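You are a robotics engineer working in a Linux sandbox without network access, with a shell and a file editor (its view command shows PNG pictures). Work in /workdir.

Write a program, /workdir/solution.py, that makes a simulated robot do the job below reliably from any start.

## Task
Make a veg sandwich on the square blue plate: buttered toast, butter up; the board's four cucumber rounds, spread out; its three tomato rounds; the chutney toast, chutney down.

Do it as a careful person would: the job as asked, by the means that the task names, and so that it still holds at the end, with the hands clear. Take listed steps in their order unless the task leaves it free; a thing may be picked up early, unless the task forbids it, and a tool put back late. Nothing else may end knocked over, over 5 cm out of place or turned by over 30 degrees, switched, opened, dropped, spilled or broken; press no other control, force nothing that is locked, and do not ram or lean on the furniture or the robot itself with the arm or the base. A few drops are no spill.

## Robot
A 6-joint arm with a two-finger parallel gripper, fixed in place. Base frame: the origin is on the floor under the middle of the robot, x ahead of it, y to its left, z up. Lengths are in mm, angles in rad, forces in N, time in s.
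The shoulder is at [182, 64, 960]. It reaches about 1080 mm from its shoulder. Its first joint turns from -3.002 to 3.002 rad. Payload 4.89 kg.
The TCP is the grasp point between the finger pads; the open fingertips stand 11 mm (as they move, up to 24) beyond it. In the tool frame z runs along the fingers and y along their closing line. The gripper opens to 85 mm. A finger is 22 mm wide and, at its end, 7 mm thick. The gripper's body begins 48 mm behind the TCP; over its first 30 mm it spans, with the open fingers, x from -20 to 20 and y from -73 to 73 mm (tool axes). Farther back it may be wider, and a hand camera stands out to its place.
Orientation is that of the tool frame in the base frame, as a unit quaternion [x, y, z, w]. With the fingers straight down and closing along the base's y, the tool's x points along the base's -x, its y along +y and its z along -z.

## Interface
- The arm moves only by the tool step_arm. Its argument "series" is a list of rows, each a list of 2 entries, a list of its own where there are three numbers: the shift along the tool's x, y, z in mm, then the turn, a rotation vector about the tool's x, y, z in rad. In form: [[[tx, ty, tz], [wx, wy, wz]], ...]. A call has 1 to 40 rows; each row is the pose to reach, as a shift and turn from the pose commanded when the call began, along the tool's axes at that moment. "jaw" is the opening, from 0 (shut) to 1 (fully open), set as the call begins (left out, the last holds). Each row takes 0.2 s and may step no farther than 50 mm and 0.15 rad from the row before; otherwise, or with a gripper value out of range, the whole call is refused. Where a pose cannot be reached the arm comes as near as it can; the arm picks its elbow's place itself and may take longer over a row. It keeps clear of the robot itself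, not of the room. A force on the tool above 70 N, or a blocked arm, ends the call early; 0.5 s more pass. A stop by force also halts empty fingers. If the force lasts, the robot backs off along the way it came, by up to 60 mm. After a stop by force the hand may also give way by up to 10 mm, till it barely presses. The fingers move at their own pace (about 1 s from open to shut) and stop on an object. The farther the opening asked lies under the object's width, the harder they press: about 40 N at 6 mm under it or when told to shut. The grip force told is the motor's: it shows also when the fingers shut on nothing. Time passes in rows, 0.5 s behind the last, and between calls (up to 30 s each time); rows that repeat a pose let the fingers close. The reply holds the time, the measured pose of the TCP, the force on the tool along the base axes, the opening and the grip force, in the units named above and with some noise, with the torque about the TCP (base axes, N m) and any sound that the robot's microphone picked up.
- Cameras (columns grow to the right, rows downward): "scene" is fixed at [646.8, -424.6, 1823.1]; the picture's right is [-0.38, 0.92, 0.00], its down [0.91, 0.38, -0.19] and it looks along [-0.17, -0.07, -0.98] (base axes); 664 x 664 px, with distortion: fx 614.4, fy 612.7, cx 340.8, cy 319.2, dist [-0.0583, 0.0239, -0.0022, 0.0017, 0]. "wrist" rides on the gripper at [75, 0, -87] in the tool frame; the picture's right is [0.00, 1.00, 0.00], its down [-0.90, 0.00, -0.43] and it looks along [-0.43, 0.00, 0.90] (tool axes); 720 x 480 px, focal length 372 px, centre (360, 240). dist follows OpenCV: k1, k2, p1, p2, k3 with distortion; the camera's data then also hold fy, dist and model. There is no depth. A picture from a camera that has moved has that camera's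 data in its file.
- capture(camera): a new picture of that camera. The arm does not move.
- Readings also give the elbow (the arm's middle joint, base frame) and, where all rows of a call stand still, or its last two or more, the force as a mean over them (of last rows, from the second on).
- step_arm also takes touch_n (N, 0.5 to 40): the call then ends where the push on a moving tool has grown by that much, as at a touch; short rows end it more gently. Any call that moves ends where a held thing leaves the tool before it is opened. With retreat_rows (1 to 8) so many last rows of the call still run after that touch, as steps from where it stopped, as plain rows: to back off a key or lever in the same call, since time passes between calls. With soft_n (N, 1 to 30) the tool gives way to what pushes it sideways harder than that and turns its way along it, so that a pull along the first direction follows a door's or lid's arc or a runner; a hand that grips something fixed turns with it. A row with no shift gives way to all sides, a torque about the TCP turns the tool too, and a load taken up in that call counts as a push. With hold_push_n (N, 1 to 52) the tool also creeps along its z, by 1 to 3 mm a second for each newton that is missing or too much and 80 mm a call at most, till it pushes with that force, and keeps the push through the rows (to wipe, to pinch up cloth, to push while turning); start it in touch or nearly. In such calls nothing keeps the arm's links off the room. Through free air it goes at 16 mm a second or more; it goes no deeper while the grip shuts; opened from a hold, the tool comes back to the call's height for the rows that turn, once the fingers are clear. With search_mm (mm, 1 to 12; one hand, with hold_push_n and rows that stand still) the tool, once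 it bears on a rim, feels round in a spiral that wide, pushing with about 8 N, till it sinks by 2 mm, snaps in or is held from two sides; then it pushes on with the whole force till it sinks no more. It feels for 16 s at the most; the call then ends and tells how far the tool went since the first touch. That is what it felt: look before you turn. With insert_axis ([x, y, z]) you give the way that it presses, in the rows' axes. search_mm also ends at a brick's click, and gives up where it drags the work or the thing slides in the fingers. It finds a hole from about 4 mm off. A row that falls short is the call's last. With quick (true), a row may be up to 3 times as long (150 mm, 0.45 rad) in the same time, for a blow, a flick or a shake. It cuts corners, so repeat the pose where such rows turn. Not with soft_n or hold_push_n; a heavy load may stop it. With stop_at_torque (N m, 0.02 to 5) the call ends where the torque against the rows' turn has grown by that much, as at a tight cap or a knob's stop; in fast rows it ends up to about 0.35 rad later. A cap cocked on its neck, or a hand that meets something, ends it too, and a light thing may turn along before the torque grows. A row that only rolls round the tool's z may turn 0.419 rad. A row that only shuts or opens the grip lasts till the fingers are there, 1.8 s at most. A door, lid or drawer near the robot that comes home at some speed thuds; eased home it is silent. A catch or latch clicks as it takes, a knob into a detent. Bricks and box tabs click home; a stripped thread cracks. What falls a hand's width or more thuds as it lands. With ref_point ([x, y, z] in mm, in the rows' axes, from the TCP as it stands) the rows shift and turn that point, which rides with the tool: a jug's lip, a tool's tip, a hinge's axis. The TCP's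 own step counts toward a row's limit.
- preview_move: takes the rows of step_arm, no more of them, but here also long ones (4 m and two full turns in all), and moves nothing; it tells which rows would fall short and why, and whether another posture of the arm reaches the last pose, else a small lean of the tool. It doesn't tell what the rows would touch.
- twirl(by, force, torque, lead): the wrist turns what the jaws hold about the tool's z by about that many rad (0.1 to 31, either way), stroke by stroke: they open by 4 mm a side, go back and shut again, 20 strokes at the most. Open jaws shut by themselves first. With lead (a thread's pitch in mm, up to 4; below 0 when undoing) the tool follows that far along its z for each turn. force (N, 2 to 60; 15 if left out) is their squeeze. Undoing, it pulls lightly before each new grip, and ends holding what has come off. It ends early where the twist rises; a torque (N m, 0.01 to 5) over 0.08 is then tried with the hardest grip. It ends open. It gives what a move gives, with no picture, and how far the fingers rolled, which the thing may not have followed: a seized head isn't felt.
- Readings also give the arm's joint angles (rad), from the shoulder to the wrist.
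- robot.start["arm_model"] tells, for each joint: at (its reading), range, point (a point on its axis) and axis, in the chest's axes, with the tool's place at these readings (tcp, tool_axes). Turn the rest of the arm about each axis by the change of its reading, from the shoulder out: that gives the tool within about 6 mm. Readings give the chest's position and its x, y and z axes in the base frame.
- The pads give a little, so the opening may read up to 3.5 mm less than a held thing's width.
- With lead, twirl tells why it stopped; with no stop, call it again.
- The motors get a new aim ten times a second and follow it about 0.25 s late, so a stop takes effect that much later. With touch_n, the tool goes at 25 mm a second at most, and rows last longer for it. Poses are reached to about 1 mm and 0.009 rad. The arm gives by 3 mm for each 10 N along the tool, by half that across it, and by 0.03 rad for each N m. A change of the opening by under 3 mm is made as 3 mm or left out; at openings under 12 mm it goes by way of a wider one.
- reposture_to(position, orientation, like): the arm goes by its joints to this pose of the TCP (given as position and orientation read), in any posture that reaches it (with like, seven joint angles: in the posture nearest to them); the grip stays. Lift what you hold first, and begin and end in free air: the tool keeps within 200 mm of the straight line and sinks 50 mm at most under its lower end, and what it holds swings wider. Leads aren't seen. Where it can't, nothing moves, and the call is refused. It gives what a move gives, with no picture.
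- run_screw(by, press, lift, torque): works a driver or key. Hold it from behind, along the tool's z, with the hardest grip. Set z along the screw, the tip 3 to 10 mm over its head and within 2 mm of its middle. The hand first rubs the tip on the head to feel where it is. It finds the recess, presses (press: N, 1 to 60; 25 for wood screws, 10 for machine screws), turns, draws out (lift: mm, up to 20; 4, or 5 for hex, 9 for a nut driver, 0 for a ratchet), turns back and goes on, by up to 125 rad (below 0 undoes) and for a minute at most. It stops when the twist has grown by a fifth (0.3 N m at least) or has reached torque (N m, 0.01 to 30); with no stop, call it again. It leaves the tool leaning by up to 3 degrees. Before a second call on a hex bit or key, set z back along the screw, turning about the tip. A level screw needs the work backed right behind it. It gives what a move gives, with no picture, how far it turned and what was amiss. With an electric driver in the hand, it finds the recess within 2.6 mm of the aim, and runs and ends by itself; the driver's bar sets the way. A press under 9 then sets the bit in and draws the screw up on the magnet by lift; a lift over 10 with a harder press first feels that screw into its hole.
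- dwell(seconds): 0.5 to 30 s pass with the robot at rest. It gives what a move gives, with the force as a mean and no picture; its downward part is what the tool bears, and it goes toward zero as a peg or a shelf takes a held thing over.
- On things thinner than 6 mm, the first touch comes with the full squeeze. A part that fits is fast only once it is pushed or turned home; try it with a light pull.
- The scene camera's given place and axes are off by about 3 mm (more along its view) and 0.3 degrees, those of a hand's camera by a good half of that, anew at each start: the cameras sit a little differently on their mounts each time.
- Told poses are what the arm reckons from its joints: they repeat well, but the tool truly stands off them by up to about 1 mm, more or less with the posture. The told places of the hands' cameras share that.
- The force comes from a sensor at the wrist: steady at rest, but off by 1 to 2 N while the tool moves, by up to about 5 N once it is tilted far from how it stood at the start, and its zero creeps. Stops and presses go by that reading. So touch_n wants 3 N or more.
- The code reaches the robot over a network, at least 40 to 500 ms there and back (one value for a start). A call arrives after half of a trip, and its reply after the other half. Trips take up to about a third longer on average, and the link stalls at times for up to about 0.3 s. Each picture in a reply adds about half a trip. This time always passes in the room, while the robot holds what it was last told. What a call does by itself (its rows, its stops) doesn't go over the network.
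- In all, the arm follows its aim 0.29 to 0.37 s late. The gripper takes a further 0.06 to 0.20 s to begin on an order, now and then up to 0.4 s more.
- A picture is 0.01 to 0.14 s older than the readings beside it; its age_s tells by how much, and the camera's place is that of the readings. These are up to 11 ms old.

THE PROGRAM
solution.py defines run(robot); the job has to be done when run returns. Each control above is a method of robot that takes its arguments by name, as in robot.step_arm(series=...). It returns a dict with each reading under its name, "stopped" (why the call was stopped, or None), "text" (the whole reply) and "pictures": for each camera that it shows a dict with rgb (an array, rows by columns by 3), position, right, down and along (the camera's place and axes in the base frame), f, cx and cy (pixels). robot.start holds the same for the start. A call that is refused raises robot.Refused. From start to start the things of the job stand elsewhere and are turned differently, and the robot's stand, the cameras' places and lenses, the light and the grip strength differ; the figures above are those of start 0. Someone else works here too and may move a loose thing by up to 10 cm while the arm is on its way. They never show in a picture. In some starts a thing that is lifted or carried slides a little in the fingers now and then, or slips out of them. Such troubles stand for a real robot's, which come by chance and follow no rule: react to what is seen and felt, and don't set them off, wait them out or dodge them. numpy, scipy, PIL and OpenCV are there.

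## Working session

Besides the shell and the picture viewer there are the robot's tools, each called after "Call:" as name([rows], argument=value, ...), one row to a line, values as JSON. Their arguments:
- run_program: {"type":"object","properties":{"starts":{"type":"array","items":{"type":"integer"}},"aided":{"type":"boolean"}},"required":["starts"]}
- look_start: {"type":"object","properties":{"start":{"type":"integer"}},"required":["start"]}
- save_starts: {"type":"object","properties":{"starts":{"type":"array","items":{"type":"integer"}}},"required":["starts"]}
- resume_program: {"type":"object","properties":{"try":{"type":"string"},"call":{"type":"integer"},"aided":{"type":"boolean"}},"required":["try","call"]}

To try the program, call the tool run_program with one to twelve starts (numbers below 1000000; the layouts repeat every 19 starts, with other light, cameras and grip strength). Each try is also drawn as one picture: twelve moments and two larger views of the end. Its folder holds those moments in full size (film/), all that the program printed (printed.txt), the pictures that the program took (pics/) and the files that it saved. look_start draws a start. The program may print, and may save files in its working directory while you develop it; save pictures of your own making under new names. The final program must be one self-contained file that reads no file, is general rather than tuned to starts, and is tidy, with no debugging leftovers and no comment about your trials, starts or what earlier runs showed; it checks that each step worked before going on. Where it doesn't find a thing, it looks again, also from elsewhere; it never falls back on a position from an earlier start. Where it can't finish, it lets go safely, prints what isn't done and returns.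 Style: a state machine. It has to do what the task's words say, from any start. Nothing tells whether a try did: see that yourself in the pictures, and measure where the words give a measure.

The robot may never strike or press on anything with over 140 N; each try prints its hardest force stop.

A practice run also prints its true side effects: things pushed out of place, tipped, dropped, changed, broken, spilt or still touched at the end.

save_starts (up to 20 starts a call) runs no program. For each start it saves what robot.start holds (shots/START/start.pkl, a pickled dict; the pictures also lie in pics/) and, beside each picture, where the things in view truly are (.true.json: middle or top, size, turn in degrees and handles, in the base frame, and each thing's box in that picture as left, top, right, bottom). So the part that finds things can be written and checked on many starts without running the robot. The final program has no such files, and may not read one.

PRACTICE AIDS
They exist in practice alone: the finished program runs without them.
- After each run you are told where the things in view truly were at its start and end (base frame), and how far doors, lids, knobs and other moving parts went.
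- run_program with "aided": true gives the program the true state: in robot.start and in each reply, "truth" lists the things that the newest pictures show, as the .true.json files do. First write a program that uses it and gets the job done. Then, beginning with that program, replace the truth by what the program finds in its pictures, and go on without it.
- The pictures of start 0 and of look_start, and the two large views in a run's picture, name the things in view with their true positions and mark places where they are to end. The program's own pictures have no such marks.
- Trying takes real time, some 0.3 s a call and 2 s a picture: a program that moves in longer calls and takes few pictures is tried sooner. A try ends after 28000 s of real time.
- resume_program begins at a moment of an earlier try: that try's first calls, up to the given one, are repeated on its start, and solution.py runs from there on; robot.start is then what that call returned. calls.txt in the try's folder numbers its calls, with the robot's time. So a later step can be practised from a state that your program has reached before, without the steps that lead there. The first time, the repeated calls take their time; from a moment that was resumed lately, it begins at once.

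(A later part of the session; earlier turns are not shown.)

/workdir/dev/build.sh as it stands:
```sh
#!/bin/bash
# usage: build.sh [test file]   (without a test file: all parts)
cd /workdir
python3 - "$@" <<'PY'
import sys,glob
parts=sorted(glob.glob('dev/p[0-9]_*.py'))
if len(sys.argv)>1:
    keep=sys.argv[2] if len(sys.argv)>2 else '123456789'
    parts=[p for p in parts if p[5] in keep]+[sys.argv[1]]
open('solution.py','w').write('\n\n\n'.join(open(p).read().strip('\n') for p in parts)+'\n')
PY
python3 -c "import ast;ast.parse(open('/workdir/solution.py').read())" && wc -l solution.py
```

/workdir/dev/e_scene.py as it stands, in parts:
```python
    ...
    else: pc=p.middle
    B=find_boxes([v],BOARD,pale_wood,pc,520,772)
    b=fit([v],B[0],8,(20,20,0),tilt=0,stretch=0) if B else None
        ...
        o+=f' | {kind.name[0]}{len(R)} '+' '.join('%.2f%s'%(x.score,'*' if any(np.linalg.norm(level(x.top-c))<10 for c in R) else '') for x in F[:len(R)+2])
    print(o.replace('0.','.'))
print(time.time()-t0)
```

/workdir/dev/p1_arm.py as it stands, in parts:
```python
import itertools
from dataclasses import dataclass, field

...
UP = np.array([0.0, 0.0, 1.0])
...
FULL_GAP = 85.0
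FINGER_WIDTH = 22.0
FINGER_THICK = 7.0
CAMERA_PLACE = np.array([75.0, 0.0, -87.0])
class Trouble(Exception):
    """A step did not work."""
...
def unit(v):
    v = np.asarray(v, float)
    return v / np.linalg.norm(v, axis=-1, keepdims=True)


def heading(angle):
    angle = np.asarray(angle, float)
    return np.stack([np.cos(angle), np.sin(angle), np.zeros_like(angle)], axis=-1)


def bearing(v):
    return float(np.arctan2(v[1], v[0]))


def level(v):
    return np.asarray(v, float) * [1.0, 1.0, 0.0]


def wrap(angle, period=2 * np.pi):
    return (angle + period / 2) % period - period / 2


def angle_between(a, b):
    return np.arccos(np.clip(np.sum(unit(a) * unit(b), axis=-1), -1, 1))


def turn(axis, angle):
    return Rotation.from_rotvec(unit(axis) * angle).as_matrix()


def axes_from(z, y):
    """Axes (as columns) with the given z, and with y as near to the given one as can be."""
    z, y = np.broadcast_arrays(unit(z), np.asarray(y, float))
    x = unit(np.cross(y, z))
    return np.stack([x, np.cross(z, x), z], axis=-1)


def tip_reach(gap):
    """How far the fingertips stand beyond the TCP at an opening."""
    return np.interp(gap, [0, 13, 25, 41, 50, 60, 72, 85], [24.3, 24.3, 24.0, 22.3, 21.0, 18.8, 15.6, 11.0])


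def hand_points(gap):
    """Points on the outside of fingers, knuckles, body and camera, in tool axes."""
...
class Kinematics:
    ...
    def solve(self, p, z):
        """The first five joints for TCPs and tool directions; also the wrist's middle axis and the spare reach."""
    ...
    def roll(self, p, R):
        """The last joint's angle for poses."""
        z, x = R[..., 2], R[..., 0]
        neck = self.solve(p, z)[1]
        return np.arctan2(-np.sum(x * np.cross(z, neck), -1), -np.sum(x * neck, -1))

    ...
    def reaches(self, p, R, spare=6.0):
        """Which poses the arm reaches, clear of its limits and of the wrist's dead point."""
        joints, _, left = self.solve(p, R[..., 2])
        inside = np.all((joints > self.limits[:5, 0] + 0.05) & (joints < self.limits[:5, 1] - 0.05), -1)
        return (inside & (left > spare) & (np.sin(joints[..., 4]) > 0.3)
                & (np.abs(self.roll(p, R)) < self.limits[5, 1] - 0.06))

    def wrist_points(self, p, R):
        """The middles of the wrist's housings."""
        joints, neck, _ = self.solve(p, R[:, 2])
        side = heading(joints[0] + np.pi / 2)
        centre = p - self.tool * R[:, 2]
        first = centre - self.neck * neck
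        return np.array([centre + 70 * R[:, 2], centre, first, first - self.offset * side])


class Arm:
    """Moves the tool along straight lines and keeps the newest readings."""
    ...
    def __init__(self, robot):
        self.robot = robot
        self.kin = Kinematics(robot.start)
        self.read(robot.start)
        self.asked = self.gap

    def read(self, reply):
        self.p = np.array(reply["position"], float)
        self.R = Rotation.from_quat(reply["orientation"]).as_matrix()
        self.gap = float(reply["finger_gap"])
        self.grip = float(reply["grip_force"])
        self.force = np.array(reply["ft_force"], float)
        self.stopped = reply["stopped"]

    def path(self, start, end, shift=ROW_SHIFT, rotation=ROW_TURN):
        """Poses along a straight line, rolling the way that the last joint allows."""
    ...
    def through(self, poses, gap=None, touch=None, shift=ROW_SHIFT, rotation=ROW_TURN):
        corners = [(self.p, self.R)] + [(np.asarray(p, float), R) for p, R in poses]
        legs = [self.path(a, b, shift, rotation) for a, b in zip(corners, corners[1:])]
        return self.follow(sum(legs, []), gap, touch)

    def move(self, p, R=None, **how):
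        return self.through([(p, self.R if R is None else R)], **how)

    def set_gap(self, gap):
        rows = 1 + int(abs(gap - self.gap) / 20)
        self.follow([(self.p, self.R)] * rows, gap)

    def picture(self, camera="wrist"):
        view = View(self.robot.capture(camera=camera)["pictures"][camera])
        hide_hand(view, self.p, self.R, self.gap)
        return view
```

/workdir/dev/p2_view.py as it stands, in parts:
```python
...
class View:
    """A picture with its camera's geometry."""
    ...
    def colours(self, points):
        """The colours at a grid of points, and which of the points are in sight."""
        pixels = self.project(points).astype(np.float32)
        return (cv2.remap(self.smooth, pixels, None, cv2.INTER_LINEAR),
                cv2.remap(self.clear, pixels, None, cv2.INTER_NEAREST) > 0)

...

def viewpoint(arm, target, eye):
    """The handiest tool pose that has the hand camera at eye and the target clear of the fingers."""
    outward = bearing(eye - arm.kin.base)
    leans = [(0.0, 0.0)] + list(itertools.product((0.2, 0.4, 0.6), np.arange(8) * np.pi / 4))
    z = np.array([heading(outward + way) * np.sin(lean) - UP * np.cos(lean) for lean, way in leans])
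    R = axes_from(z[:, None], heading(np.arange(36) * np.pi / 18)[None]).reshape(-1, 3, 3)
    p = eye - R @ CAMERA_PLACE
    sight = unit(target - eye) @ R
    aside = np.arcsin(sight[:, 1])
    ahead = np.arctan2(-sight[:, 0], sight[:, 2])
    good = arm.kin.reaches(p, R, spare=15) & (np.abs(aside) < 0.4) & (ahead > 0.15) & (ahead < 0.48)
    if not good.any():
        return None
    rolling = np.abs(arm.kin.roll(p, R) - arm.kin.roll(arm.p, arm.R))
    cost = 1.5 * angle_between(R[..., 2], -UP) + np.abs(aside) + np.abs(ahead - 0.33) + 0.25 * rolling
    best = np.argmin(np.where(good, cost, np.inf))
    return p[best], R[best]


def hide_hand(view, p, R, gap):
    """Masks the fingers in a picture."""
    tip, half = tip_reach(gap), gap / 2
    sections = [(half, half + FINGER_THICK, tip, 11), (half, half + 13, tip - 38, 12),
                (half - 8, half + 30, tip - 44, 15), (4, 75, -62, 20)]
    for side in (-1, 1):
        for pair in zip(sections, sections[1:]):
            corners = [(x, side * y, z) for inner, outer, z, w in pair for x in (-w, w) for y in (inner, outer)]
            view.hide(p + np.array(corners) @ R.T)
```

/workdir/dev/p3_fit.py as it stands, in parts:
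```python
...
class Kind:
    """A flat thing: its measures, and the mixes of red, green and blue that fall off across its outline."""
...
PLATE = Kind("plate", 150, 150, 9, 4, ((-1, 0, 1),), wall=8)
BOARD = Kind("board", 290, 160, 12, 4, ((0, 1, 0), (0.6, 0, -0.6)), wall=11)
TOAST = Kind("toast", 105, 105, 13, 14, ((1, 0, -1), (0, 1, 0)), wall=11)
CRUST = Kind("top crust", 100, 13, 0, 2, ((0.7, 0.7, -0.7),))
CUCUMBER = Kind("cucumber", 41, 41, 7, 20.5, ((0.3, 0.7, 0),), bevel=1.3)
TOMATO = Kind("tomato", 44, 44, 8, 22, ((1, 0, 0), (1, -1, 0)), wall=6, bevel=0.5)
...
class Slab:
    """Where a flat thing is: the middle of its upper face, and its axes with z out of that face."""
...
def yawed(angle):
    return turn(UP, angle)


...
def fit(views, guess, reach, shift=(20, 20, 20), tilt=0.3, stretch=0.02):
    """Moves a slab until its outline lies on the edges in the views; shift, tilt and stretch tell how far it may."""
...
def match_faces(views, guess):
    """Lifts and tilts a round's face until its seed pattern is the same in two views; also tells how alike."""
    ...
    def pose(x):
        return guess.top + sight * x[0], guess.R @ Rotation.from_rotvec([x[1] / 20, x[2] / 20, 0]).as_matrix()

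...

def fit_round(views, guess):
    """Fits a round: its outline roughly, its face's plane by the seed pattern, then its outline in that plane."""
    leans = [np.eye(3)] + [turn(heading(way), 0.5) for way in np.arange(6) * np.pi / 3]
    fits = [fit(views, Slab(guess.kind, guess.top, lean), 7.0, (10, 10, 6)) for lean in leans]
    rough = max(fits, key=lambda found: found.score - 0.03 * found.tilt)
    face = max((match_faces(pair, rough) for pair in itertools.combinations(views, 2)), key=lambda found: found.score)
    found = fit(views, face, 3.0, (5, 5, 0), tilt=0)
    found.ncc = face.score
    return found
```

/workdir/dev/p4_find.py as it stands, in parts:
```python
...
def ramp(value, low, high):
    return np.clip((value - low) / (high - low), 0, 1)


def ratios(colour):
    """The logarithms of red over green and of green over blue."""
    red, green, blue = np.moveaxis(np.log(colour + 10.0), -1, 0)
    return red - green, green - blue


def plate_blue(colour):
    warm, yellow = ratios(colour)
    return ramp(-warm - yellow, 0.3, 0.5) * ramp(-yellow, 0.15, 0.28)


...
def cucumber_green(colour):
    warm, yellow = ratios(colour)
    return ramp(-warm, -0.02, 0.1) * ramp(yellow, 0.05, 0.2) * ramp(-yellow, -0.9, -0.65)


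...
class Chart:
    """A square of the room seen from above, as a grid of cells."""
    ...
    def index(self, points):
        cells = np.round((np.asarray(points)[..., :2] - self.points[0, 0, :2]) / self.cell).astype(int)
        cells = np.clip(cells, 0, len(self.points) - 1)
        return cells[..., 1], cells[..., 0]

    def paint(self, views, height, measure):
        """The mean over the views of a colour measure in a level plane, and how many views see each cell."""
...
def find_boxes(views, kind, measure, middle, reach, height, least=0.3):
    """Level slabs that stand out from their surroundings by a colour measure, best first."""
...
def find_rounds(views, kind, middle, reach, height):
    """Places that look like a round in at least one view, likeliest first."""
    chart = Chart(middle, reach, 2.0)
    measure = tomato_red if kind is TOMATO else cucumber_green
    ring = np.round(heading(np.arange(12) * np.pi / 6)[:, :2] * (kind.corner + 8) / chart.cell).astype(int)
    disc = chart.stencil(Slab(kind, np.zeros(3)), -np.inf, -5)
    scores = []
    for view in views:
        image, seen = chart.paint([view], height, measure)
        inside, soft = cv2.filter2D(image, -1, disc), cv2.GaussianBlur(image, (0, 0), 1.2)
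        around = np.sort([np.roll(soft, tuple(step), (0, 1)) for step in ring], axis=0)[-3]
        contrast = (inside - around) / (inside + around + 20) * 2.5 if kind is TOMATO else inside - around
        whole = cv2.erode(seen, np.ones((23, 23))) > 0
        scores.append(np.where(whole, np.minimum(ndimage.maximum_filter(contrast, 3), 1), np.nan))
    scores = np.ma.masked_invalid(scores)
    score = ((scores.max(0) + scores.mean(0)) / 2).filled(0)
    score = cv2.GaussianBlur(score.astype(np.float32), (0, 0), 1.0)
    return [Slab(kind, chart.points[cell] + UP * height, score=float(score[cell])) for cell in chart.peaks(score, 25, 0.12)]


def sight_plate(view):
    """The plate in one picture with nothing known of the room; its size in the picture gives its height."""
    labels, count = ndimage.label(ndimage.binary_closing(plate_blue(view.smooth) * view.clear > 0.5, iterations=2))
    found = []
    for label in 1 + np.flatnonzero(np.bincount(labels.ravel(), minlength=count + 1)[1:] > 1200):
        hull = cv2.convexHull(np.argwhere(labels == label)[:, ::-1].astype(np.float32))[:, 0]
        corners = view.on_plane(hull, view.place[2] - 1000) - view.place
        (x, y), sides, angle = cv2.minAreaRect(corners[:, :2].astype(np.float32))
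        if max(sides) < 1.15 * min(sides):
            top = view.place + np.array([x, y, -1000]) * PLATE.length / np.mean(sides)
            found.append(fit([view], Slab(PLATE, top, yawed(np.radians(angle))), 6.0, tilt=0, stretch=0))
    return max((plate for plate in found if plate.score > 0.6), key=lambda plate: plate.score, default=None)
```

```bash
cd /workdir && python3 - <<'EOF'
s=open('dev/p4_find.py').read()
s=s.replace("return ramp(-warm - yellow, 0.3, 0.5) * ramp(-yellow, 0.15, 0.28)","return ramp(-warm - yellow, 0.22, 0.5) * ramp(-yellow, 0.08, 0.22)")
s=s.replace("plate_blue(view.smooth) * view.clear > 0.5","plate_blue(view.smooth) * view.clear > 0.6")
s=s.replace('''    return ramp(-warm, -0.02, 0.1) * ramp(yellow, 0.05, 0.2) * ramp(-yellow, -0.9, -0.65)''','''    green = ramp(-warm, -0.02, 0.08) * ramp(yellow, 0.04, 0.16) * ramp(-yellow, -0.9, -0.65)
    return np.maximum(green, 0.45 * ramp(colour.min(-1), 200, 235))''')
s=s.replace('''        contrast = (inside - around) / (inside + around + 20) * 2.5 if kind is TOMATO else inside - around
''','''        contrast = inside - around
        if kind is TOMATO:
            table = np.percentile(image[(image > 20) & (seen > 0)], 60) if (image > 20).any() else 0
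            contrast = np.minimum(contrast, inside - 0.8 * table) / (0.8 * table + 10)
''')
s=s.replace("np.minimum(ndimage.maximum_filter(contrast, 3), 1)","np.minimum(ndimage.maximum_filter(contrast, 3), 1.0)")
open('dev/p4_find.py','w').write(s)
s=open('dev/e_scene.py').read()
s=s.replace("    B=find_boxes","    v.place+=level(pc-p.middle); p.top+=level(pc-p.middle)\n    B=find_boxes").replace("<10 for","<14 for")
s=s.replace("print(o.replace('0.','.'))","print(n,o[o.index('|'):].replace('0.','.'))")
open('dev/e_scene.py','w').write(s)
EOF
python3 dev/e_scene.py
```

```text
0 | c4 1.00* 1.00* 1.00* 1.00* .51 .34 | t3 .89* .88* .82* .23 .15
1 | c4 1.00* 1.00* 1.00* .97* .52 .35 | t3 .92* .82* .76* .22 .15
2 | c4 .99* .99* .97* .96* .48 .28 | t3 .88* .86* .66* .25 .22
3 | c4 1.00* 1.00* .99* .79* .48 .33 | t3 .84* .80* .73* .22 .20
4 | c4 1.00* .99* .99* .49* .41 .41 | t3 .90* .75* .71* .22 .21
5 | c4 .97* .96* .95* .94* .67 .17 | t3 .84* .76* .67* .18 .17
6 | c4 1.00* 1.00* 1.00* 1.00* .57 .18 | t3 .97* .94* .79* .18 .18
7 | c4 1.00* 1.00* .99* .99* .49 .36 | t3 .86* .84* .79* .22 .13
8 | c4 1.00* 1.00* 1.00* .94* .62 .56 | t3 .82* .81* .80* .23 .21
9 | c4 1.00* 1.00* .99* .99* .46 .33 | t3 .94* .79* .75* .24 .22
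10 | c4 .97* .97* .96* .88* .35 .26 | t3 .86* .83* .79* .21
11 | c4 1.00* 1.00* .99* .99* .46 .27 | t3 .83* .81* .73* .22 .19
12 | c4 1.00* .99* .99* .57 .52* .22 | t3 .90* .79* .78* .29 .15
13 | c4 .99* .94* .93* .81* .46 .27 | t3 .95* .85* .41* .24 .23
14 | c3 1.00* 1.00* .99* .41 .37 | t3 .99* .88* .88* .16
15 | c4 .92* .91* .90* .79* .59 .25 | t3 .76* .70* .65* .19 .16
16 | c4 1.00* 1.00* .99* .99* .46 .32 | t3 .91* .90* .80* .21 .21
17 | c4 1.00* 1.00* .99* .99* .48 .31 | t3 1.00* .90* .89* .23
18 | c4 1.00* 1.00* .99* .99* .55 .26 | t3 .80* .78* .43* .30 .18
100 | c4 .57* .52* .50* .48* .44 .41 | t3 .91* .83* .82* .27 .19
101 | c4 .99* .99* .99* .99* .47 .33 | t3 .95* .93* .79* .22 .17
102 | c4 1.00* 1.00* .99* .99* .44 .36 | t3 .88* .82* .80* .20 .18
103 | c4 1.00* .99* .98* .94* .47 .30 | t3 .94* .92* .85* .20 .16
104 | c4 .93* .90* .85* .84* .57 .19 | t3 .93* .81* .75* .25 .21
105 | c4 .86* .85* .82* .78* .42 | t3 .88* .86* .82* .23 .20
106 | c4 1.00* 1.00* 1.00* .99* .52 .22 | t3 .85* .82* .74* .18 .13
107 | c4 1.00* .99* .99* .97* .61 .24 | t3 .97* .82* .78* .29 .20
108 | c4 1.00* 1.00* 1.00* 1.00* .43 .41 | t3 1.00* .79* .39* .38 .23
109 | c4 1.00* .99* .99* .54 .28 .12 | t3 .96* .89* .81* .21
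110 | c4 1.00* 1.00* 1.00* .99* .52 .18 | t3 .87* .82* .77* .19 .14
111 | c4 1.00* 1.00* 1.00* .99* .42 .35 | t3 1.00* .85* .73* .17 .17
112 | c4 .99* .98* .98* .95* .44 .19 | t3 1.00* .90* .86* .21
113 | c4 1.00* 1.00* .98* .97* .79 .75 | t3 .85* .78* .45 .24 .22
114 | c4 1.00* 1.00* 1.00* .99* .40 .26 | t3 .91* .85* .71* .22 .15
115 | c4 .99* .99* .97* .94* .49 .30 | t3 .94* .81* .80* .22 .15
116 | c4 .73* .72* .72* .66* .51 .34 | t3 .98* .84* .82* .23 .18
117 | c4 1.00* 1.00* 1.00* 1.00* .48 .26 | t3 .87* .87* .73* .20 .14
118 | c4 .81* .78* .74* .43 .34* .31 | t3 .99* .81* .79* .22 .18
119 | c4 .98* .98* .98* .96* .42 .28 | t3 .89* .79* .74* .21 .17
0.5819244384765625
```

```bash
cd /workdir
python3 - <<'EOF'
s=open('dev/p2_view.py').read()
a=s.index('def viewpoint'); b=s.index('def hide_hand')
s=s[:a]+s[b:]
open('dev/p2_view.py','w').write(s)
s=open('dev/p3_fit.py').read()
a=s.index('def fit_round')
s=s[:a]+'''def fit_round(views, guess):
    """Fits a round: its outline roughly, its face's plane by the seed pattern, then its outline in that plane."""
    leans = [np.eye(3)] + [turn(heading(way), 0.5) for way in np.arange(6) * np.pi / 3]
    fits = [fit(views, Slab(guess.kind, guess.top, lean), 7.0, (10, 10, 6)) for lean in leans]
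    rough = max(fits, key=lambda found: found.score - 0.03 * found.tilt)
    starts = (rough, Slab(guess.kind, rough.top))
    faces = [match_faces(pair, start) for pair in itertools.combinations(views, 2) for start in starts]
    face = max(faces, key=lambda found: found.score)
    found = fit(views, face, 3.0, (5, 5, 0), tilt=0)
    return replace(found, score=found.score * face.score ** 2)
'''
s=s.replace('''CUCUMBER = Kind''','''RACK = Kind("rack", 100, 110, 48, 5, ())
CUCUMBER = Kind''')
open('dev/p3_fit.py','w').write(s)
s=open('dev/p1_arm.py').read()
s=s.replace("import dataclass, field","import dataclass, field, replace")
s=s.replace('''        self.asked = self.gap

''','''        self.asked = self.gap
        self.camera_error = 0.0

''')
s=s.replace('''    def wrist_points(self, p, R):
        """The middles of the wrist's housings."""
        joints, neck, _ = self.solve(p, R[:, 2])
        side = heading(joints[0] + np.pi / 2)
        centre = p - self.tool * R[:, 2]
        first = centre - self.neck * neck
        return np.array([centre + 70 * R[:, 2], centre, first, first - self.offset * side])''','''    def wrist_points(self, p, R):
        """The middles of the wrist's housings."""
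        joints, neck, _ = self.solve(p, R[..., 2])
        side = heading(joints[..., 0] + np.pi / 2)
        centre = p - self.tool * R[..., 2]
        first = centre - self.neck * neck
        return np.stack([centre + 70 * R[..., 2], centre, first, first - self.offset * side], axis=-2)''')
a=s.index('    def picture(')
s=s[:a]+'''    def mean_grip(self, limit):
        """The grip force, read again while it is too near to limit to tell which side it is on."""
        readings = [self.grip]
        while len(readings) < 4 and np.mean(readings) > 0.3 and abs(np.mean(readings) - limit) < 0.5 / len(readings) ** 0.5:
            self.read(self.robot.dwell(seconds=0.5))
            readings.append(self.grip)
        return np.mean(readings)

    def pinch(self, widest, narrowest, force):
        """Feels for a soft thing's width and holds it with a light force; tells whether there was one.

        The jaws crush what is a millimetre wider than the opening asked, and they make no small moves,
        so they close again and again, each time a little farther.
        """
        asked = widest
        while asked > narrowest:
            self.set_gap(asked)
            gap, grip = self.gap, self.mean_grip(force)
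            if grip > force:
                return True
            self.set_gap(asked + 4.5)
            asked = asked - 0.25 if grip > 0.3 else min(asked - 0.25, gap - 0.55)
        return False

    def picture(self, camera="wrist"):
        view = View(self.robot.capture(camera=camera)["pictures"][camera])
        if camera == "wrist":
            view.place += self.camera_error * self.R[:, 2]
            hide_hand(view, self.p, self.R, self.gap)
        return view
'''
open('dev/p1_arm.py','w').write(s)
EOF
cat > dev/p5_room.py <<'EOF'
# ------------------------------------------------------------------ the room

PLATE_RIM, PLATE_DEPTH = 7.0, 4.0
CLUTTER_HEIGHT = 60.0
HOUSING = 62.0


class Relief:
    """The height of whatever stands at each spot, widened by a margin."""

    def __init__(self, chart, height, margin):
        steps = np.arange(-int(margin / chart.cell), int(margin / chart.cell) + 1) * chart.cell
        disc = np.hypot(*np.meshgrid(steps, steps)) <= margin
        self.chart, self.height = chart, cv2.dilate(height.astype(np.float32), disc.astype(np.uint8))

    def at(self, points):
        return self.height[self.chart.index(points)]

    def clearance(self, p, R, points):
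        """How high the lowest of the tool's points stays over it, for each pose."""
        world = p[..., None, :] + points @ np.swapaxes(R, -1, -2)
        return np.min(world[..., 2] - self.at(world), axis=-1)


class Room:
    """The table and what is known to stand on it."""

    def __init__(self, plate):
        self.plate, self.table = plate, plate.top[2] - PLATE.thick
        self.board = self.rack = self.clutter = None
        self.toasts, self.loose, self.stack = [], [], []

    def things(self):
        return [slab for slab in (self.plate, self.board, self.rack, *self.toasts, *self.loose, *self.stack) if slab]

    def map_clutter(self, views):
        """Notes where something unknown hides the table top."""
        chart = Chart(self.board.top, 600, 4.0)
        wood, seen = chart.paint(views, self.table, table_brown)
        bare = ndimage.binary_opening(ndimage.binary_closing(wood > 0.3, iterations=2), iterations=2)
        top = np.zeros(bare.shape, np.uint8)
        cv2.fillConvexPoly(top, cv2.convexHull(np.argwhere(bare)[:, ::-1].astype(np.int32)), 1)
        top = ndimage.binary_erosion(top, iterations=3)
        covered = ndimage.binary_fill_holes(top & (seen > 0) & ~bare & ~self.near_known(chart))
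        self.clutter = (chart, ndimage.binary_opening(covered, iterations=2) & ~self.near_known(chart), top)

    def near_known(self, chart):
        return np.any([slab.outside(chart.points + UP * slab.top[2]) < (45 if slab.kind is RACK else 12)
                       for slab in self.things()], axis=0)

    def on_table(self, points):
        chart, _, top = self.clutter
        return top[chart.index(points)]

    def heights(self, chart, without=None):
        height = np.full(chart.points.shape[:2], float(self.table))
        if self.clutter:
            known, covered, _ = self.clutter
            height += CLUTTER_HEIGHT * covered[known.index(chart.points)]
        for slab in self.things():
            if slab is not without:
                face = (slab.top - chart.points) @ slab.normal / slab.normal[2]
                outside = slab.outside(chart.points + face[..., None] * UP)
                if slab.kind is PLATE:
                    face = face - PLATE_DEPTH * (outside < -PLATE_RIM)
                height = np.where(outside < slab.kind.thick * np.tan(slab.tilt), np.maximum(height, face), height)
        return height

    def relief(self, middle, reach, cell, margin, without=None):
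        chart = Chart(middle, reach, cell)
        return Relief(chart, self.heights(chart, without), margin)

    def rough_relief(self):
        return self.relief(self.plate.top, 800, 6.0, 24.0)

    def move_plate(self, plate):
        """Notes the plate's new place; what lies on it has gone along."""
        old = self.plate
        spin = yawed(wrap(bearing(plate.R[:, 0]) - bearing(old.R[:, 0]), np.pi / 2))
        self.plate = Slab(PLATE, plate.top, spin @ old.R if plate.tilt == old.tilt else plate.R)
        for slab in self.stack:
            slab.top, slab.R = plate.top + spin @ (slab.top - old.top), spin @ slab.R


# ------------------------------------------------------------------ planning

def leaning(leans, ways=12):
    """Tool directions: straight down, and leaning by these angles all round."""
    around = heading(np.arange(ways) * 2 * np.pi / ways)
    return np.vstack([-UP] + [around * np.sin(lean) - UP * np.cos(lean) for lean in leans])


def orientations(directions, count):
    return axes_from(directions[:, None], heading(np.arange(count) * 2 * np.pi / count)[None]).reshape(-1, 3, 3)


def rolling(arm, p, R):
    return np.abs(arm.kin.roll(p, R) - arm.kin.roll(arm.p, arm.R))


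def finger_points(narrow, wide):
    """Points on the fingers' ends and backs as they go between two openings, in tool axes."""
    points = []
    for gap in (narrow, wide):
        for y, back in ((0, 0), (FINGER_THICK / 2, 0), (FINGER_THICK, 0), (8.5, 10), (10, 20), (13, 28), (16, 36)):
            points += [(x, side * (gap / 2 + y), tip_reach(gap) - back)
                       for x in np.linspace(-0.5, 0.5, 5) * FINGER_WIDTH for side in (-1, 1)]
    return np.array(points)


def plan_look(arm, room, target, distance, baseline, across=None, facing=UP):
    """Two tool poses of one orientation from which the hand camera sees target from either side."""
    relief, hand = room.rough_relief(), hand_points(FULL_GAP)
    R = orientations(leaning((0.2, 0.4, 0.6, 0.8)), 36)
    ahead = np.repeat([0.2, 0.33, 0.46], len(R))
    R = np.tile(R, (3, 1, 1))
    sight = R[..., 2] * np.cos(ahead)[:, None] - R[..., 0] * np.sin(ahead)[:, None]
    for farther in (1.0, 1.25, 1.6):
        middle = target - distance * farther * sight - R @ CAMERA_PLACE
        p = middle + np.array([-0.5, 0.5])[:, None, None] * baseline * R[..., 1]
        good = np.all(arm.kin.reaches(p, R, spare=12) & (relief.clearance(p, R, hand) > 25), axis=0)
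        if good.any():
            cost = angle_between(-sight, facing) + 0.5 * angle_between(R[..., 2], -UP) + 0.08 * rolling(arm, middle, R)
            if across is not None:
                cost += 2 * np.linalg.norm(np.cross(R[..., 1], across), axis=-1)
            best = np.argmin(np.where(good, cost, np.inf))
            return sorted(p[:, best], key=lambda place: np.linalg.norm(place - arm.p)), R[best]
    raise Trouble("there is no place to look from")


def plan_grip(arm, room, piece, tried):
    """The tool pose and the opening with which the pads cover most of a round's rim and touch nothing else."""
    kind, middle, normal = piece.kind, piece.middle, piece.normal
    narrow, wide = kind.width - 2, kind.width + 10
    R = orientations(leaning((0.15, 0.3, 0.45, 0.6, 0.75), 16), 36)
    R = R[np.abs(R[..., 1] @ normal) < 0.17]
    R = R[arm.kin.reaches(middle - R[..., 2] * (tip_reach(narrow) - 5), R, spare=2)]
    aside, deep = (a.ravel() for a in np.meshgrid(np.arange(-8, 8.1, 2.0), np.arange(-1, 11, 1.0)))
    R, aside, deep = np.repeat(R, len(aside), axis=0), np.tile(aside, len(R)), np.tile(deep, len(R))
    tips = middle + R[..., 0] * aside[:, None] + R[..., 2] * deep[:, None]
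    p = tips - R[..., 2] * tip_reach(narrow)

    across = unit(R[..., 1] - (R[..., 1] @ normal)[:, None] * normal) * kind.corner
    rim = middle + np.linspace(-0.43, 0.43, 7)[:, None] * kind.thick * normal
    covers = []
    for side in (-1, 1):
        on_pad = (rim + (side * across - tips)[:, None]) @ R
        covers.append(ramp(np.minimum(FINGER_WIDTH / 2 - 1.5 - np.abs(on_pad[..., 0]), -on_pad[..., 2]), 0, 2).mean(-1))
    cover = np.min(covers, axis=0)
    keep = (cover > 0.2) & (cover < 0.9)
    p, R, cover, aside = p[keep], R[keep], cover[keep], aside[keep]

    fingers = finger_points(narrow, wide)
    close, roomy = (room.relief(middle, 90, 1.0, margin, piece).clearance(p, R, fingers) for margin in (1.5, 5.0))
    body = room.relief(middle, 240, 4.0, 12.0, piece).clearance(p, R, hand_points(wide)[8:])
    good = (close > 1.2) & (body > 4) & arm.kin.reaches(p, R) & arm.kin.reaches(p - 40 * R[..., 2], R)
    if not good.any():
        raise Trouble(f"no grip reaches a {kind.name} round")
    merit = (np.minimum(cover, 0.65) + 0.15 * (roomy > 1.2) + 0.1 * ramp(body, 4, 20) - 0.008 * np.abs(aside)
             - 0.25 * angle_between(R[..., 2], -UP) - 0.25 * angle_between(R[..., 2], -normal)
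             - 0.6 * np.abs(R[..., 1] @ normal) - 0.02 * rolling(arm, p, R))
    for y in tried:
        merit -= 0.2 * (np.abs(R[..., 1] @ y) > 0.9)
    best = np.argmax(np.where(good, merit, -np.inf))
    return p[best], R[best], wide


def plan_release(arm, room, held, spot):
    """The tool pose that lays a round, given in tool axes, on a spot; its fingers clear of the neighbours."""
    kind = held.kind
    pitch = np.clip(np.arctan2(held.normal[0], -held.normal[2]), -0.55, 0.55)
    R = orientations(-UP[None], 48) @ turn([0, 1, 0], pitch * (abs(pitch) > 0.12))
    p = spot + UP * (kind.thick / 2 + 1.0) - R @ held.middle
    fingers = finger_points(kind.width - 1, kind.width + 6)
    clearances = np.array([room.relief(spot, 90, 1.0, margin).clearance(p, R, fingers) for margin in (1.0, 2.5, 4.0, 6.0)])
    lift = np.maximum(0, 1.0 - clearances)
    p = p + UP * lift[0][:, None]
    body = room.relief(spot, 240, 4.0, 12.0).clearance(p, R, hand_points(kind.width + 6)[8:])
    good = (body > 4) & arm.kin.reaches(p, R) & arm.kin.reaches(p + 40 * UP, R)
    if not good.any():
        raise Trouble(f"no pose lays a {kind.name} round down")
    best = np.argmin(np.where(good, lift.sum(0) + lift[0] + 0.5 * rolling(arm, p, R), np.inf))
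    return p[best], R[best]


GRIP_DEPTH = 20.0
TOAST_GAP, TOAST_RELEASE = 12.0, 40.0


def toast_points():
    """Points on a toast in the hand, in tool axes."""
    near = tip_reach(TOAST_GAP) - GRIP_DEPTH
    return np.array(list(itertools.product((-52, 0, 52), (-6.5, 6.5), (near, near + 52, near + TOAST.length))))


def plan_laying(spot, forward, side, slopes):
    """Tool poses that lay a toast round spot: far edge down, the lower finger down, the lower finger out.

    side tells whether the tool's y is to point up (1) or down (-1).
    """
    first, second = (axes_from(forward * np.cos(slope) - UP * np.sin(slope), UP * side) for slope in slopes)
    far_edge = spot + forward * (TOAST.length / 2 - 4)
    set_down = far_edge + first @ [0, side * TOAST.thick / 2, GRIP_DEPTH - TOAST.length - tip_reach(TOAST_GAP)]
    fingertip = spot + 3 * UP - forward * (TOAST.length / 2 - GRIP_DEPTH + 9)
    lowered = fingertip + second @ [0, side * (TOAST_RELEASE / 2 + FINGER_THICK), -tip_reach(TOAST_RELEASE)]
    return [(set_down, first), (lowered, second), (lowered - 22 * forward + 2 * UP, second)]


def laying_clearance(arm, room, poses):
    """How far the hand and the wrist keep from everything while a toast is laid."""
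    p, R = (np.array(part) for part in zip(*poses))
    if not arm.kin.reaches(p, R).all():
        return -np.inf
    hand = np.vstack([finger_points(TOAST_RELEASE, TOAST_RELEASE)[40:70], hand_points(TOAST_RELEASE)[4:]])
    wrist = arm.kin.wrist_points(p, R)
    return min(room.relief(room.plate.top, 420, 2.0, 6.0).clearance(p[1:], R[1:], hand).min(),
               np.min(wrist[..., 2] - HOUSING - room.rough_relief().at(wrist)))
EOF
cat > dev/p6_job.py <<'EOF'
# ------------------------------------------------------------------- the job

BUTTERED, CHUTNEY = "buttered toast", "chutney toast"
SLOPES = {BUTTERED: (0.49, 0.66), CHUTNEY: (0.33, 0.56)}
# Where the rounds go, from the middle of the toast: forward (the way the toasts are laid) and to the left.
SPOTS = {CUCUMBER: ((25, 25), (25, -25), (-25, 25), (-25, -25)),
         TOMATO: ((13.5, 23.8), (13.5, -23.8), (-27.5, 0))}


class State(Enum):
    FIND_PLATE = auto()
    SURVEY = auto()
    CHOOSE = auto()
    TAKE_TOAST = auto()
    LAY_TOAST = auto()
    CHECK_TOAST = auto()
    TAKE_ROUND = auto()
    LAY_ROUND = auto()
    CHECK_ROUNDS = auto()
    END = auto()


class Sandwich:
    """One method for each state; it returns the next state or raises Trouble."""

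    PATIENCE = 6

    def __init__(self, robot):
        self.robot, self.arm, self.room = robot, Arm(robot), None
        self.gauged = False
        self.laying_yaw = None
        self.held = self.spread_side = None
        self.mistaken, self.tried_grips = [], []

    def run(self):
        state, troubles, progress = State.FIND_PLATE, [], 0
        while state is not State.END:
            try:
                state = getattr(self, state.name.lower())()
            except Trouble as trouble:
                troubles.append(str(trouble))
                self.let_go()
                state = State.SURVEY if self.room else State.FIND_PLATE
            if self.room and len(self.room.stack) > progress:
                troubles, progress = [], len(self.room.stack)
            if len(troubles) >= self.PATIENCE:
                state = State.END
        self.withdraw()
        if self.to_do():
            print(f"Not done: {', '.join(self.to_do())}. The last trouble: {troubles[-1]}.")

    # ---- what is done and what is next

    def laid(self, kind):
        return [slab for slab in self.room.stack if slab.kind is kind] if self.room else []

    def wanted(self, kind):
        return len(SPOTS[kind]) - len(self.laid(kind))

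    def to_do(self):
        steps = [BUTTERED] + ["cucumber round"] * 4 + ["tomato round"] * 3 + [CHUTNEY]
        return steps[len(self.room.stack) if self.room else 0:]

    @property
    def toast_name(self):
        return CHUTNEY if self.room.stack else BUTTERED

    @property
    def round_kind(self):
        return CUCUMBER if self.wanted(CUCUMBER) else TOMATO

    @property
    def forward(self):
        base = self.room.stack[0] if self.room.stack else self.room.plate
        wish = bearing(self.room.plate.R[:, 0]) + self.laying_yaw
        return heading(wish + wrap(bearing(base.R[:, 0]) - wish, np.pi / 2))

    def layer_floor(self, kind):
        """The middle of the surface on which the next thing of a kind comes to lie."""
        room = self.room
        if not room.stack:
            return room.plate.top - UP * PLATE_DEPTH
        under = {CUCUMBER: (), TOMATO: (CUCUMBER,), TOAST: (CUCUMBER, TOMATO)}[kind]
        return room.stack[0].top + UP * sum(layer.thick for layer in under)

    def spots(self, kind):
        axes = np.array([self.forward, np.cross(UP, self.forward)])
        return self.layer_floor(kind) + np.array(SPOTS[kind]) @ axes

    # ---- moving and looking

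    def travel(self, p, R, gap=None, load=(), via=(), speed=40.0):
        """Goes to a pose along the lowest way that clears everything."""
        arm, relief = self.arm, self.room.rough_relief()
        points = np.vstack([hand_points(max(arm.gap, gap or 0)), np.reshape(load, (-1, 3))])

        def raised(place, axes, height):
            place = place + UP * max(0, height - place[2])
            for _ in range(10):
                if not arm.kin.reaches(place, axes, spare=2):
                    place = place - 8 * unit(level(place - arm.kin.base))
            return place, axes

        for height in min(arm.p[2], p[2]) + np.arange(0, 301, 15):
            ends = raised(arm.p, arm.R, height), raised(p, R, height)
            places, axes = (np.array(part) for part in zip(*arm.path(*ends, shift=15)))
            if relief.clearance(places, axes, points).min() > 15:
                break
        corners = [end for end, given in zip(ends, (arm.p, p)) if end[0][2] > given[2] + 1]
        self.go([*corners, (p, R), *via], gap=gap, shift=speed)

    def go(self, poses, **how):
        stopped = self.arm.through(poses, **how)
        if stopped or np.linalg.norm(self.arm.p - poses[-1][0]) > 4:
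            raise Trouble(f"the arm did not get where it should ({self.arm.stopped or 'out of reach'})")

    def look(self, target, distance, baseline, **how):
        """Two pictures of a target from either side."""
        places, R = plan_look(self.arm, self.room, target, distance, baseline, **how)
        views = []
        for place in places:
            self.travel(place, R, gap=FULL_GAP)
            views.append(self.arm.picture())
        return views

    def track_plate(self, views):
        """Follows the plate, which may have been moved since it was last seen."""
        room = self.room
        found = fit(views, room.plate, 5.0, (10, 10, 0), tilt=0, stretch=0)
        if found.score < 0.6:
            guesses = find_boxes(views, PLATE, plate_blue, room.plate.top, 260, room.plate.top[2])
            fits = [fit(views, guess, 8.0, (10, 10, 0), tilt=0, stretch=0) for guess in guesses[:2]]
            found = max(fits + [found], key=lambda plate: plate.score)
        if found.score < 0.5:
            return False
        room.move_plate(found)
        return True

    def let_go(self):
        arm = self.arm
        self.held = self.spread_side = None
        arm.set_gap(min(FULL_GAP, arm.gap + 8))
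        arm.move(arm.p - 40 * arm.R[:, 2] + 20 * UP)

    def withdraw(self):
        if self.room:
            arm, plate = self.arm, self.room.plate
            inward = unit(level(arm.kin.base - plate.top))
            arm.move(arm.p + UP * max(0, self.room.table + 200 - arm.p[2]) + 30 * inward)

    # ---- states

    def find_plate(self):
        arm = self.arm
        for swing in (0.0, 0.6, -1.2):
            if swing:
                spin = yawed(swing)
                arm.move(arm.kin.base + spin @ (arm.p - arm.kin.base) + 30 * UP, spin @ arm.R)
            for camera in ("scene", "wrist"):
                plate = sight_plate(arm.picture(camera))
                if plate:
                    self.room = Room(plate)
                    return State.SURVEY
        raise Trouble("the blue plate is not to be seen")

    def survey(self):
        room, arm = self.room, self.arm
        views = self.look(room.plate.top, 340, 180)
        if not self.gauged:
            room.plate = fit(views, room.plate, 20.0, (30, 30, 30), stretch=0)
            room.plate = fit(views, room.plate, 4.0, stretch=0)
            if room.plate.score < 0.5:
                self.room = None
                raise Trouble("the plate is not where it was seen")
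            room.table = room.plate.top[2] - PLATE.thick - PLATE.length / 2 * np.sin(room.plate.tilt) * (room.plate.tilt > 0.025)
            if room.plate.tilt <= 0.025:
                room.plate.R = yawed(bearing(room.plate.R[:, 0]))
        elif not self.track_plate(views):
            raise Trouble("the plate is not where it was seen")
        scene = arm.picture("scene")
        seen = sight_plate(scene)
        if seen:
            scene.place += room.plate.top - seen.top
        boards = find_boxes([scene, *views], BOARD, pale_wood, room.plate.top, 560, room.table + BOARD.thick)
        if not boards:
            raise Trouble("the board is not to be seen")
        views += self.look(boards[0].top, 410, 220, across=boards[0].R[:, 0])
        board = fit(views, boards[0], 10.0, (20, 20, 0), tilt=0, stretch=0)
        room.board = board
        if not self.gauged:
            self.gauge(views + [scene])
        crusts = find_boxes([scene, *views], CRUST, crust_orange, room.plate.top, 380, room.table + 109, 0.25)
        room.toasts = crusts[:2 - len(self.laid(TOAST))]
        if room.toasts and not room.rack:
            room.rack = Slab(RACK, level(np.mean([crust.top for crust in room.toasts], axis=0)) + UP * (room.table + RACK.thick),
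                             room.toasts[0].R)
        room.loose = []
        for kind in SPOTS:
            middle = (room.plate.top + board.top) / 2
            found = find_rounds([scene, *views], kind, middle, 460, room.table + 14)
            for piece in found:
                away = min(board.outside(piece.top), room.plate.outside(piece.top))
                piece.score *= float(np.interp(away, [110, 230], [1, 0]))
                if room.rack and room.rack.outside(piece.top) < 25:
                    piece.score *= 0.2
                if any(np.linalg.norm(level(piece.top - slab.top)) < 12 for slab in self.laid(kind) + self.mistaken):
                    piece.score = 0
            room.loose += sorted((piece for piece in found if piece.score > 0.1), key=lambda piece: -piece.score)[:self.wanted(kind)]
        room.map_clutter(views)
        return State.CHOOSE

    def gauge(self, views):
        """Touches the plate's floor, to learn how far off the hand camera's heights are."""
        arm, room = self.arm, self.room
        floor, gap = room.plate.top - UP * PLATE_DEPTH, 30.0
        R = orientations(-UP[None], 24)
        p = floor + UP * tip_reach(gap)
        R = R[np.argmin(np.where(arm.kin.reaches(p, R), rolling(arm, p, R), np.inf))]
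        self.travel(p + 130 * UP, R, gap=gap, via=[(p + 8 * UP, R)])
        if not arm.move(p - 8 * UP, R, shift=2, touch=3):
            raise Trouble("the plate is not at the height where it was seen")
        error = arm.p[2] - p[2] + 0.5
        self.go([(p + 60 * UP, R)])
        arm.camera_error -= error
        room.table += error
        for slab in room.things():
            slab.top = slab.top + UP * error
        for view in views:
            view.place += UP * error
        self.gauged = True

    def choose(self):
        if not self.to_do():
            return State.END
        return State.TAKE_TOAST if self.to_do()[0] in SLOPES else State.TAKE_ROUND

    def take_toast(self):
        arm, room, name = self.arm, self.room, self.toast_name
        if not room.toasts:
            raise Trouble("no toast is to be seen in the rack")
        middle = np.mean([crust.top for crust in room.toasts], axis=0)
        views = self.look(middle - 30 * UP, 230, 230, across=room.toasts[0].R[:, 1])
        guesses = find_boxes(views, CRUST, crust_orange, middle, 180, middle[2], 0.25)[:len(room.toasts)]
        room.toasts = [fit(views, guess, 4.0, (5, 5, 5), tilt=0, stretch=0) for guess in guesses]
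        faces = [(spread_signs(views, crust), crust) for crust in room.toasts]
        if not faces:
            raise Trouble(f"the {name} is not in the rack")
        signs, crust = (max if name == CHUTNEY else min)(faces, key=lambda face: face[0]["green"].max())
        spread = crust.R[:, 1] * (1 - 2 * np.argmax(signs["green" if name == CHUTNEY else "pale"]))
        self.note(faces=[f[0] for f in faces], crust=crust, spread=spread)

        if self.laying_yaw is None:
            options = []
            for yaw in np.arange(4) * np.pi / 2:
                self.laying_yaw = yaw
                clear = max(laying_clearance(arm, room, plan_laying(self.layer_floor(TOAST), self.forward, side, SLOPES[name])) for side in (-1, 1))
                options.append((min(clear, 3) + 5 * self.forward @ unit(level(room.plate.top - arm.kin.base)), clear, yaw))
            self.laying_yaw = max(options)[2]
            self.note(options=options)

        p = crust.top + UP * (tip_reach(TOAST_GAP) - GRIP_DEPTH)
        options = []
        for way in (-1, 1):
            R = axes_from(-UP, spread * way)
            side = way if name == BUTTERED else -way
            poses = plan_laying(self.layer_floor(TOAST), self.forward, side, SLOPES[name])
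            hanging = axes_from(-UP, self.forward * side)
            if arm.kin.reaches(p, R) and arm.kin.reaches(poses[0][0] + 100 * UP, hanging):
                options.append((min(laying_clearance(arm, room, poses), 3) - 0.1 * rolling(arm, p, R), way, side))
        if not options:
            raise Trouble(f"the {name} is out of reach")
        _, way, self.spread_side = max(options)
        R = axes_from(-UP, spread * way)
        self.travel(p + 45 * UP, R, gap=32.0)
        self.go([(p, R)], shift=5, touch=4)
        if not arm.pinch(13.6, 10.6, 1.4):
            raise Trouble(f"the fingers did not find the {name}")
        room.toasts = [other for other in room.toasts if other is not crust]
        self.go([(p + 62 * UP, R)], shift=12)
        return State.LAY_TOAST

    def lay_toast(self):
        arm, room, name, side = self.arm, self.room, self.toast_name, self.spread_side
        forward, floor = self.forward, self.layer_floor(TOAST)
        (p, R), lowered, out = plan_laying(floor, forward, side, SLOPES[name])
        over = p + UP * 70
        slopes = np.linspace(np.pi / 2, SLOPES[name][0], 6)
        tilting = [(over + UP * 60 * np.sin(slope - slopes[-1]), axes_from(forward * np.cos(slope) - UP * np.sin(slope), forward * side + UP * side))
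                   for slope in slopes]
        self.travel(*tilting[0], load=toast_points(), via=tilting[1:], speed=25)
        self.note(view=arm.picture(), scene=arm.picture("scene"))
        if arm.mean_grip(0.5) < 0.5:
            raise Trouble(f"the {name} slipped out of the fingers")
        self.go([(p + 10 * UP, R)], shift=20)
        arm.move(p + (1.5 if name == BUTTERED else -3) * UP, R, shift=2.5, touch=3)
        arm.set_gap(TOAST_RELEASE)
        self.spread_side = None
        arm.move(*lowered, shift=5, rotation=0.04, touch=4)
        arm.move(*out, shift=4)
        self.go([(out[0] - 30 * forward + 70 * UP, out[1])])
        return State.CHECK_TOAST

    def check_toast(self):
        room, name = self.room, self.toast_name
        top = self.layer_floor(TOAST) + UP * TOAST.thick
        room.stack.append(Slab(TOAST, top, yawed(bearing(self.forward))))
        views = self.look(top, 260, 150)
        guess = room.stack.pop()
        self.track_plate(views)
        toast = fit(views, guess, 12.0, (15, 15, 3), tilt=0.05, stretch=0)
        self.note(toast=toast, off=toast.top - top)
        room.stack.append(Slab(TOAST, level(toast.top) + UP * top[2], yawed(bearing(toast.R[:, 0]))))
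        return State.CHOOSE

    def take_round(self):
        arm, room, kind = self.arm, self.room, self.round_kind
        choices = [piece for piece in room.loose if piece.kind is kind]
        if not choices:
            raise Trouble(f"a {kind.name} round is not to be seen")
        guess = min(choices, key=lambda piece: np.linalg.norm(piece.top - room.plate.top))
        views = self.look(guess.top, 185, 130)
        near = find_rounds(views, kind, guess.top, 60, guess.top[2])
        start = min([piece for piece in near if piece.score > 0.3] or [guess], key=lambda piece: np.linalg.norm(piece.top - guess.top))
        piece = fit_round(views, start)
        self.note(piece=piece)
        if piece.score < 0.4:
            self.mistaken.append(guess)
            raise Trouble(f"a {kind.name} round is not where it was seen")
        room.loose = [piece if other is guess else other for other in room.loose]
        p, R, gap = plan_grip(arm, room, piece, self.tried_grips)
        self.tried_grips.append(R[:, 1])
        self.travel(p - 40 * R[:, 2], R, gap=gap, via=[(p - 14 * R[:, 2], R)])
        if arm.move(p, R, shift=2.5, touch=3.5):
            self.note(touched=arm.p - p)
            if np.linalg.norm(arm.p - p) > 3:
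                raise Trouble(f"the fingers met something on their way to a {kind.name} round")
            arm.move(arm.p - 1.2 * R[:, 2], R)
        if not arm.pinch(kind.width + 1.6, kind.width - 5, 1.0):
            raise Trouble(f"the fingers did not find a {kind.name} round")
        self.held = Slab(kind, (piece.top - arm.p) @ arm.R * [1, 0, 1], arm.R.T @ piece.R)
        self.note(gap=arm.gap, grip=arm.grip, lean=np.degrees(angle_between(R[:, 2], -UP)), held=self.held)
        room.loose = [other for other in room.loose if other is not piece]
        self.go([(p - 30 * R[:, 2], R)], shift=10)
        return State.LAY_ROUND

    def lay_round(self):
        arm, room, kind = self.arm, self.room, self.held.kind
        spot = self.free_spot(kind)
        p, R = plan_release(arm, room, self.held, spot)
        self.travel(p + 30 * UP, R, load=self.held.middle + [[0, 0, 12]], speed=25)
        view = arm.picture()
        seen = fit([view], Slab(kind, arm.p + arm.R @ self.held.top, arm.R @ self.held.R), 5.0, (4, 4, 1), tilt=0.1)
        self.note(seen=seen, slid=(seen.top - arm.p) @ arm.R - self.held.top)
        if arm.mean_grip(0.4) < 0.3 and seen.score < 0.5:
            raise Trouble(f"a {kind.name} round slipped out of the fingers")
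        self.go([(p + 8 * UP, R)], shift=15)
        arm.move(p, R, shift=2.5, touch=3)
        arm.set_gap(arm.gap + 6)
        self.held = None
        self.go([(arm.p + 30 * UP, R)], shift=15)
        self.tried_grips = []
        room.stack.append(Slab(kind, spot + UP * kind.thick))
        return State.CHECK_ROUNDS

    def free_spot(self, kind):
        laid = [slab.top for slab in self.laid(kind)]
        return next(spot for spot in self.spots(kind) if all(np.linalg.norm(level(spot - top)) > 20 for top in laid))

    def check_rounds(self):
        room = self.room
        last = room.stack[-1]
        views = self.look(self.layer_floor(last.kind), 230, 130)
        self.track_plate(views)
        found = fit_round(views, last)
        self.note(found=found, off=found.top - last.top)
        if found.score > 0.4:
            room.stack[-1] = found
        return State.CHOOSE

    def note(self, **what):
        pass


def spread_signs(views, crust):
    """How green and how pale the middle of each face of an upright toast is: first the face that the crust's y leaves."""
    green, pale = np.zeros(2), np.zeros(2)
    patch = np.stack(np.meshgrid(np.linspace(-25, 25, 21), np.linspace(20, 42, 9)), -1) @ [crust.R[:, 0], -UP]
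    for index, side in enumerate((1, -1)):
        outward = crust.R[:, 1] * side
        view = max(views, key=lambda view: (view.place - crust.top) @ outward)
        colour, seen = view.colours(crust.top + outward * TOAST.thick / 2 + patch)
        warm, _ = ratios(np.median(colour[seen], axis=0))
        green[index], pale[index] = -warm, -warm
    return {"green": green, "pale": pale}


def run(robot):
    Sandwich(robot).run()
EOF
sed -i 's/^from dataclasses import dataclass, field, replace$/&\nfrom enum import Enum, auto/' dev/p1_arm.py
cat > dev/t_main.py <<'EOF'
import pickle,time as _time
_LOG=[];_PICS=[]
def _fmt(v):
    if isinstance(v,Slab): return f'{v.kind.name[:5]}{np.round(v.middle,1).tolist()} t{np.degrees(v.tilt):.0f} y{np.degrees(bearing(v.R[:,0])):.0f} s{v.score:.2f}'
    if isinstance(v,View): return ''
    if isinstance(v,np.ndarray): return str(np.round(v,2).tolist())
    if isinstance(v,dict): return '{'+' '.join(f'{k}={_fmt(x)}' for k,x in v.items())+'}'
    if isinstance(v,(list,tuple)): return '['+', '.join(map(_fmt,v))+']'
    if isinstance(v,(float,np.floating)): return f'{v:.2f}'
    return str(v)
class _Spy:
    def __init__(s,robot): s.r=robot; s.start=robot.start; s.Refused=robot.Refused; s.n=0; s.last=robot.start; s.truth=None; s.state=''
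    def __getattr__(s,name):
        def call(**k):
            rep=getattr(s.r,name)(**k); s.n+=1
            if name=='capture':
                s.truth=rep.get('truth')
                _PICS.append(dict(tag=s.state,cam=k['camera'],pic=rep['pictures'][k['camera']],truth=s.truth,p=np.array(s.last['position']),R=Rotation.from_quat(s.last['orientation']).as_matrix(),gap=s.last['finger_gap'],n=s.n))
            elif 'position' in rep:
                s.last=rep
                if rep['stopped']: _LOG.append(f'      #{s.n} stopped: {rep["stopped"]} F={rep["ft_force"]} p={rep["position"]}')
                if rep['grip_force']>7: _LOG.append(f'      #{s.n} GRIP {rep["grip_force"]} gap {rep["finger_gap"]}')
                if rep.get('sound') or 'thud' in rep['text']: _LOG.append(f'      #{s.n} SOUND {rep["text"][-200:]}')
            return rep
        return call
def run(robot,prepare=None):
    spy=_Spy(robot); job=Sandwich(spy)
    def note(**k):
        o='    '+' '.join(f'{a}={_fmt(v)}' for a,v in k.items() if not isinstance(v,View))
        for v in k.values():
            if isinstance(v,Slab) and spy.truth and v.top[2]>500:
                T=[t for t in spy.truth if v.kind.name.split()[-1].replace('crust','toast') in t['name'] and 'tilt' in t]
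                c=v.middle-UP*52.5*(v.kind is CRUST)
                if T:
                    t=min(T,key=lambda t:np.linalg.norm(t['centre']-c)); o+=f'  <err {np.round(c-t["centre"],1).tolist()} t{t["tilt"]:.0f} y{t["yaw"]:.0f}>'
        _LOG.append(o)
    job.note=note
    for st in State:
        name=st.name.lower()
        if hasattr(job,name):
            def wrapped(f=getattr(job,name),name=name):
                spy.state=name
                if name!='choose': _LOG.append(f'#{spy.n} {name} (pic {len(_PICS)})')
                try: r=f()
                except Trouble as e:
                    _LOG.append(f'  !! TROUBLE {e}'); raise
                if name=='survey':
                    m=job.room; note(table=m.table,cam=job.arm.camera_error); note(plate=m.plate); note(board=m.board); note(toasts=m.toasts); note(loose=[f'{x.kind.name[0]}{np.round(x.top[:2]).astype(int).tolist()}{x.score:.2f}' for x in m.loose])
                return r
            setattr(job,name,wrapped)
    try: job.run()
    finally:
        open('log.txt','w').write('\n'.join(_LOG)+'\n'); pickle.dump(_PICS,open('data.pkl','wb'))
        print('troubles:',[l[13:] for l in _LOG if '!! TROUBLE' in l])
EOF
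dev/build.sh dev/t_main.py
```

```text
1279 solution.py
```

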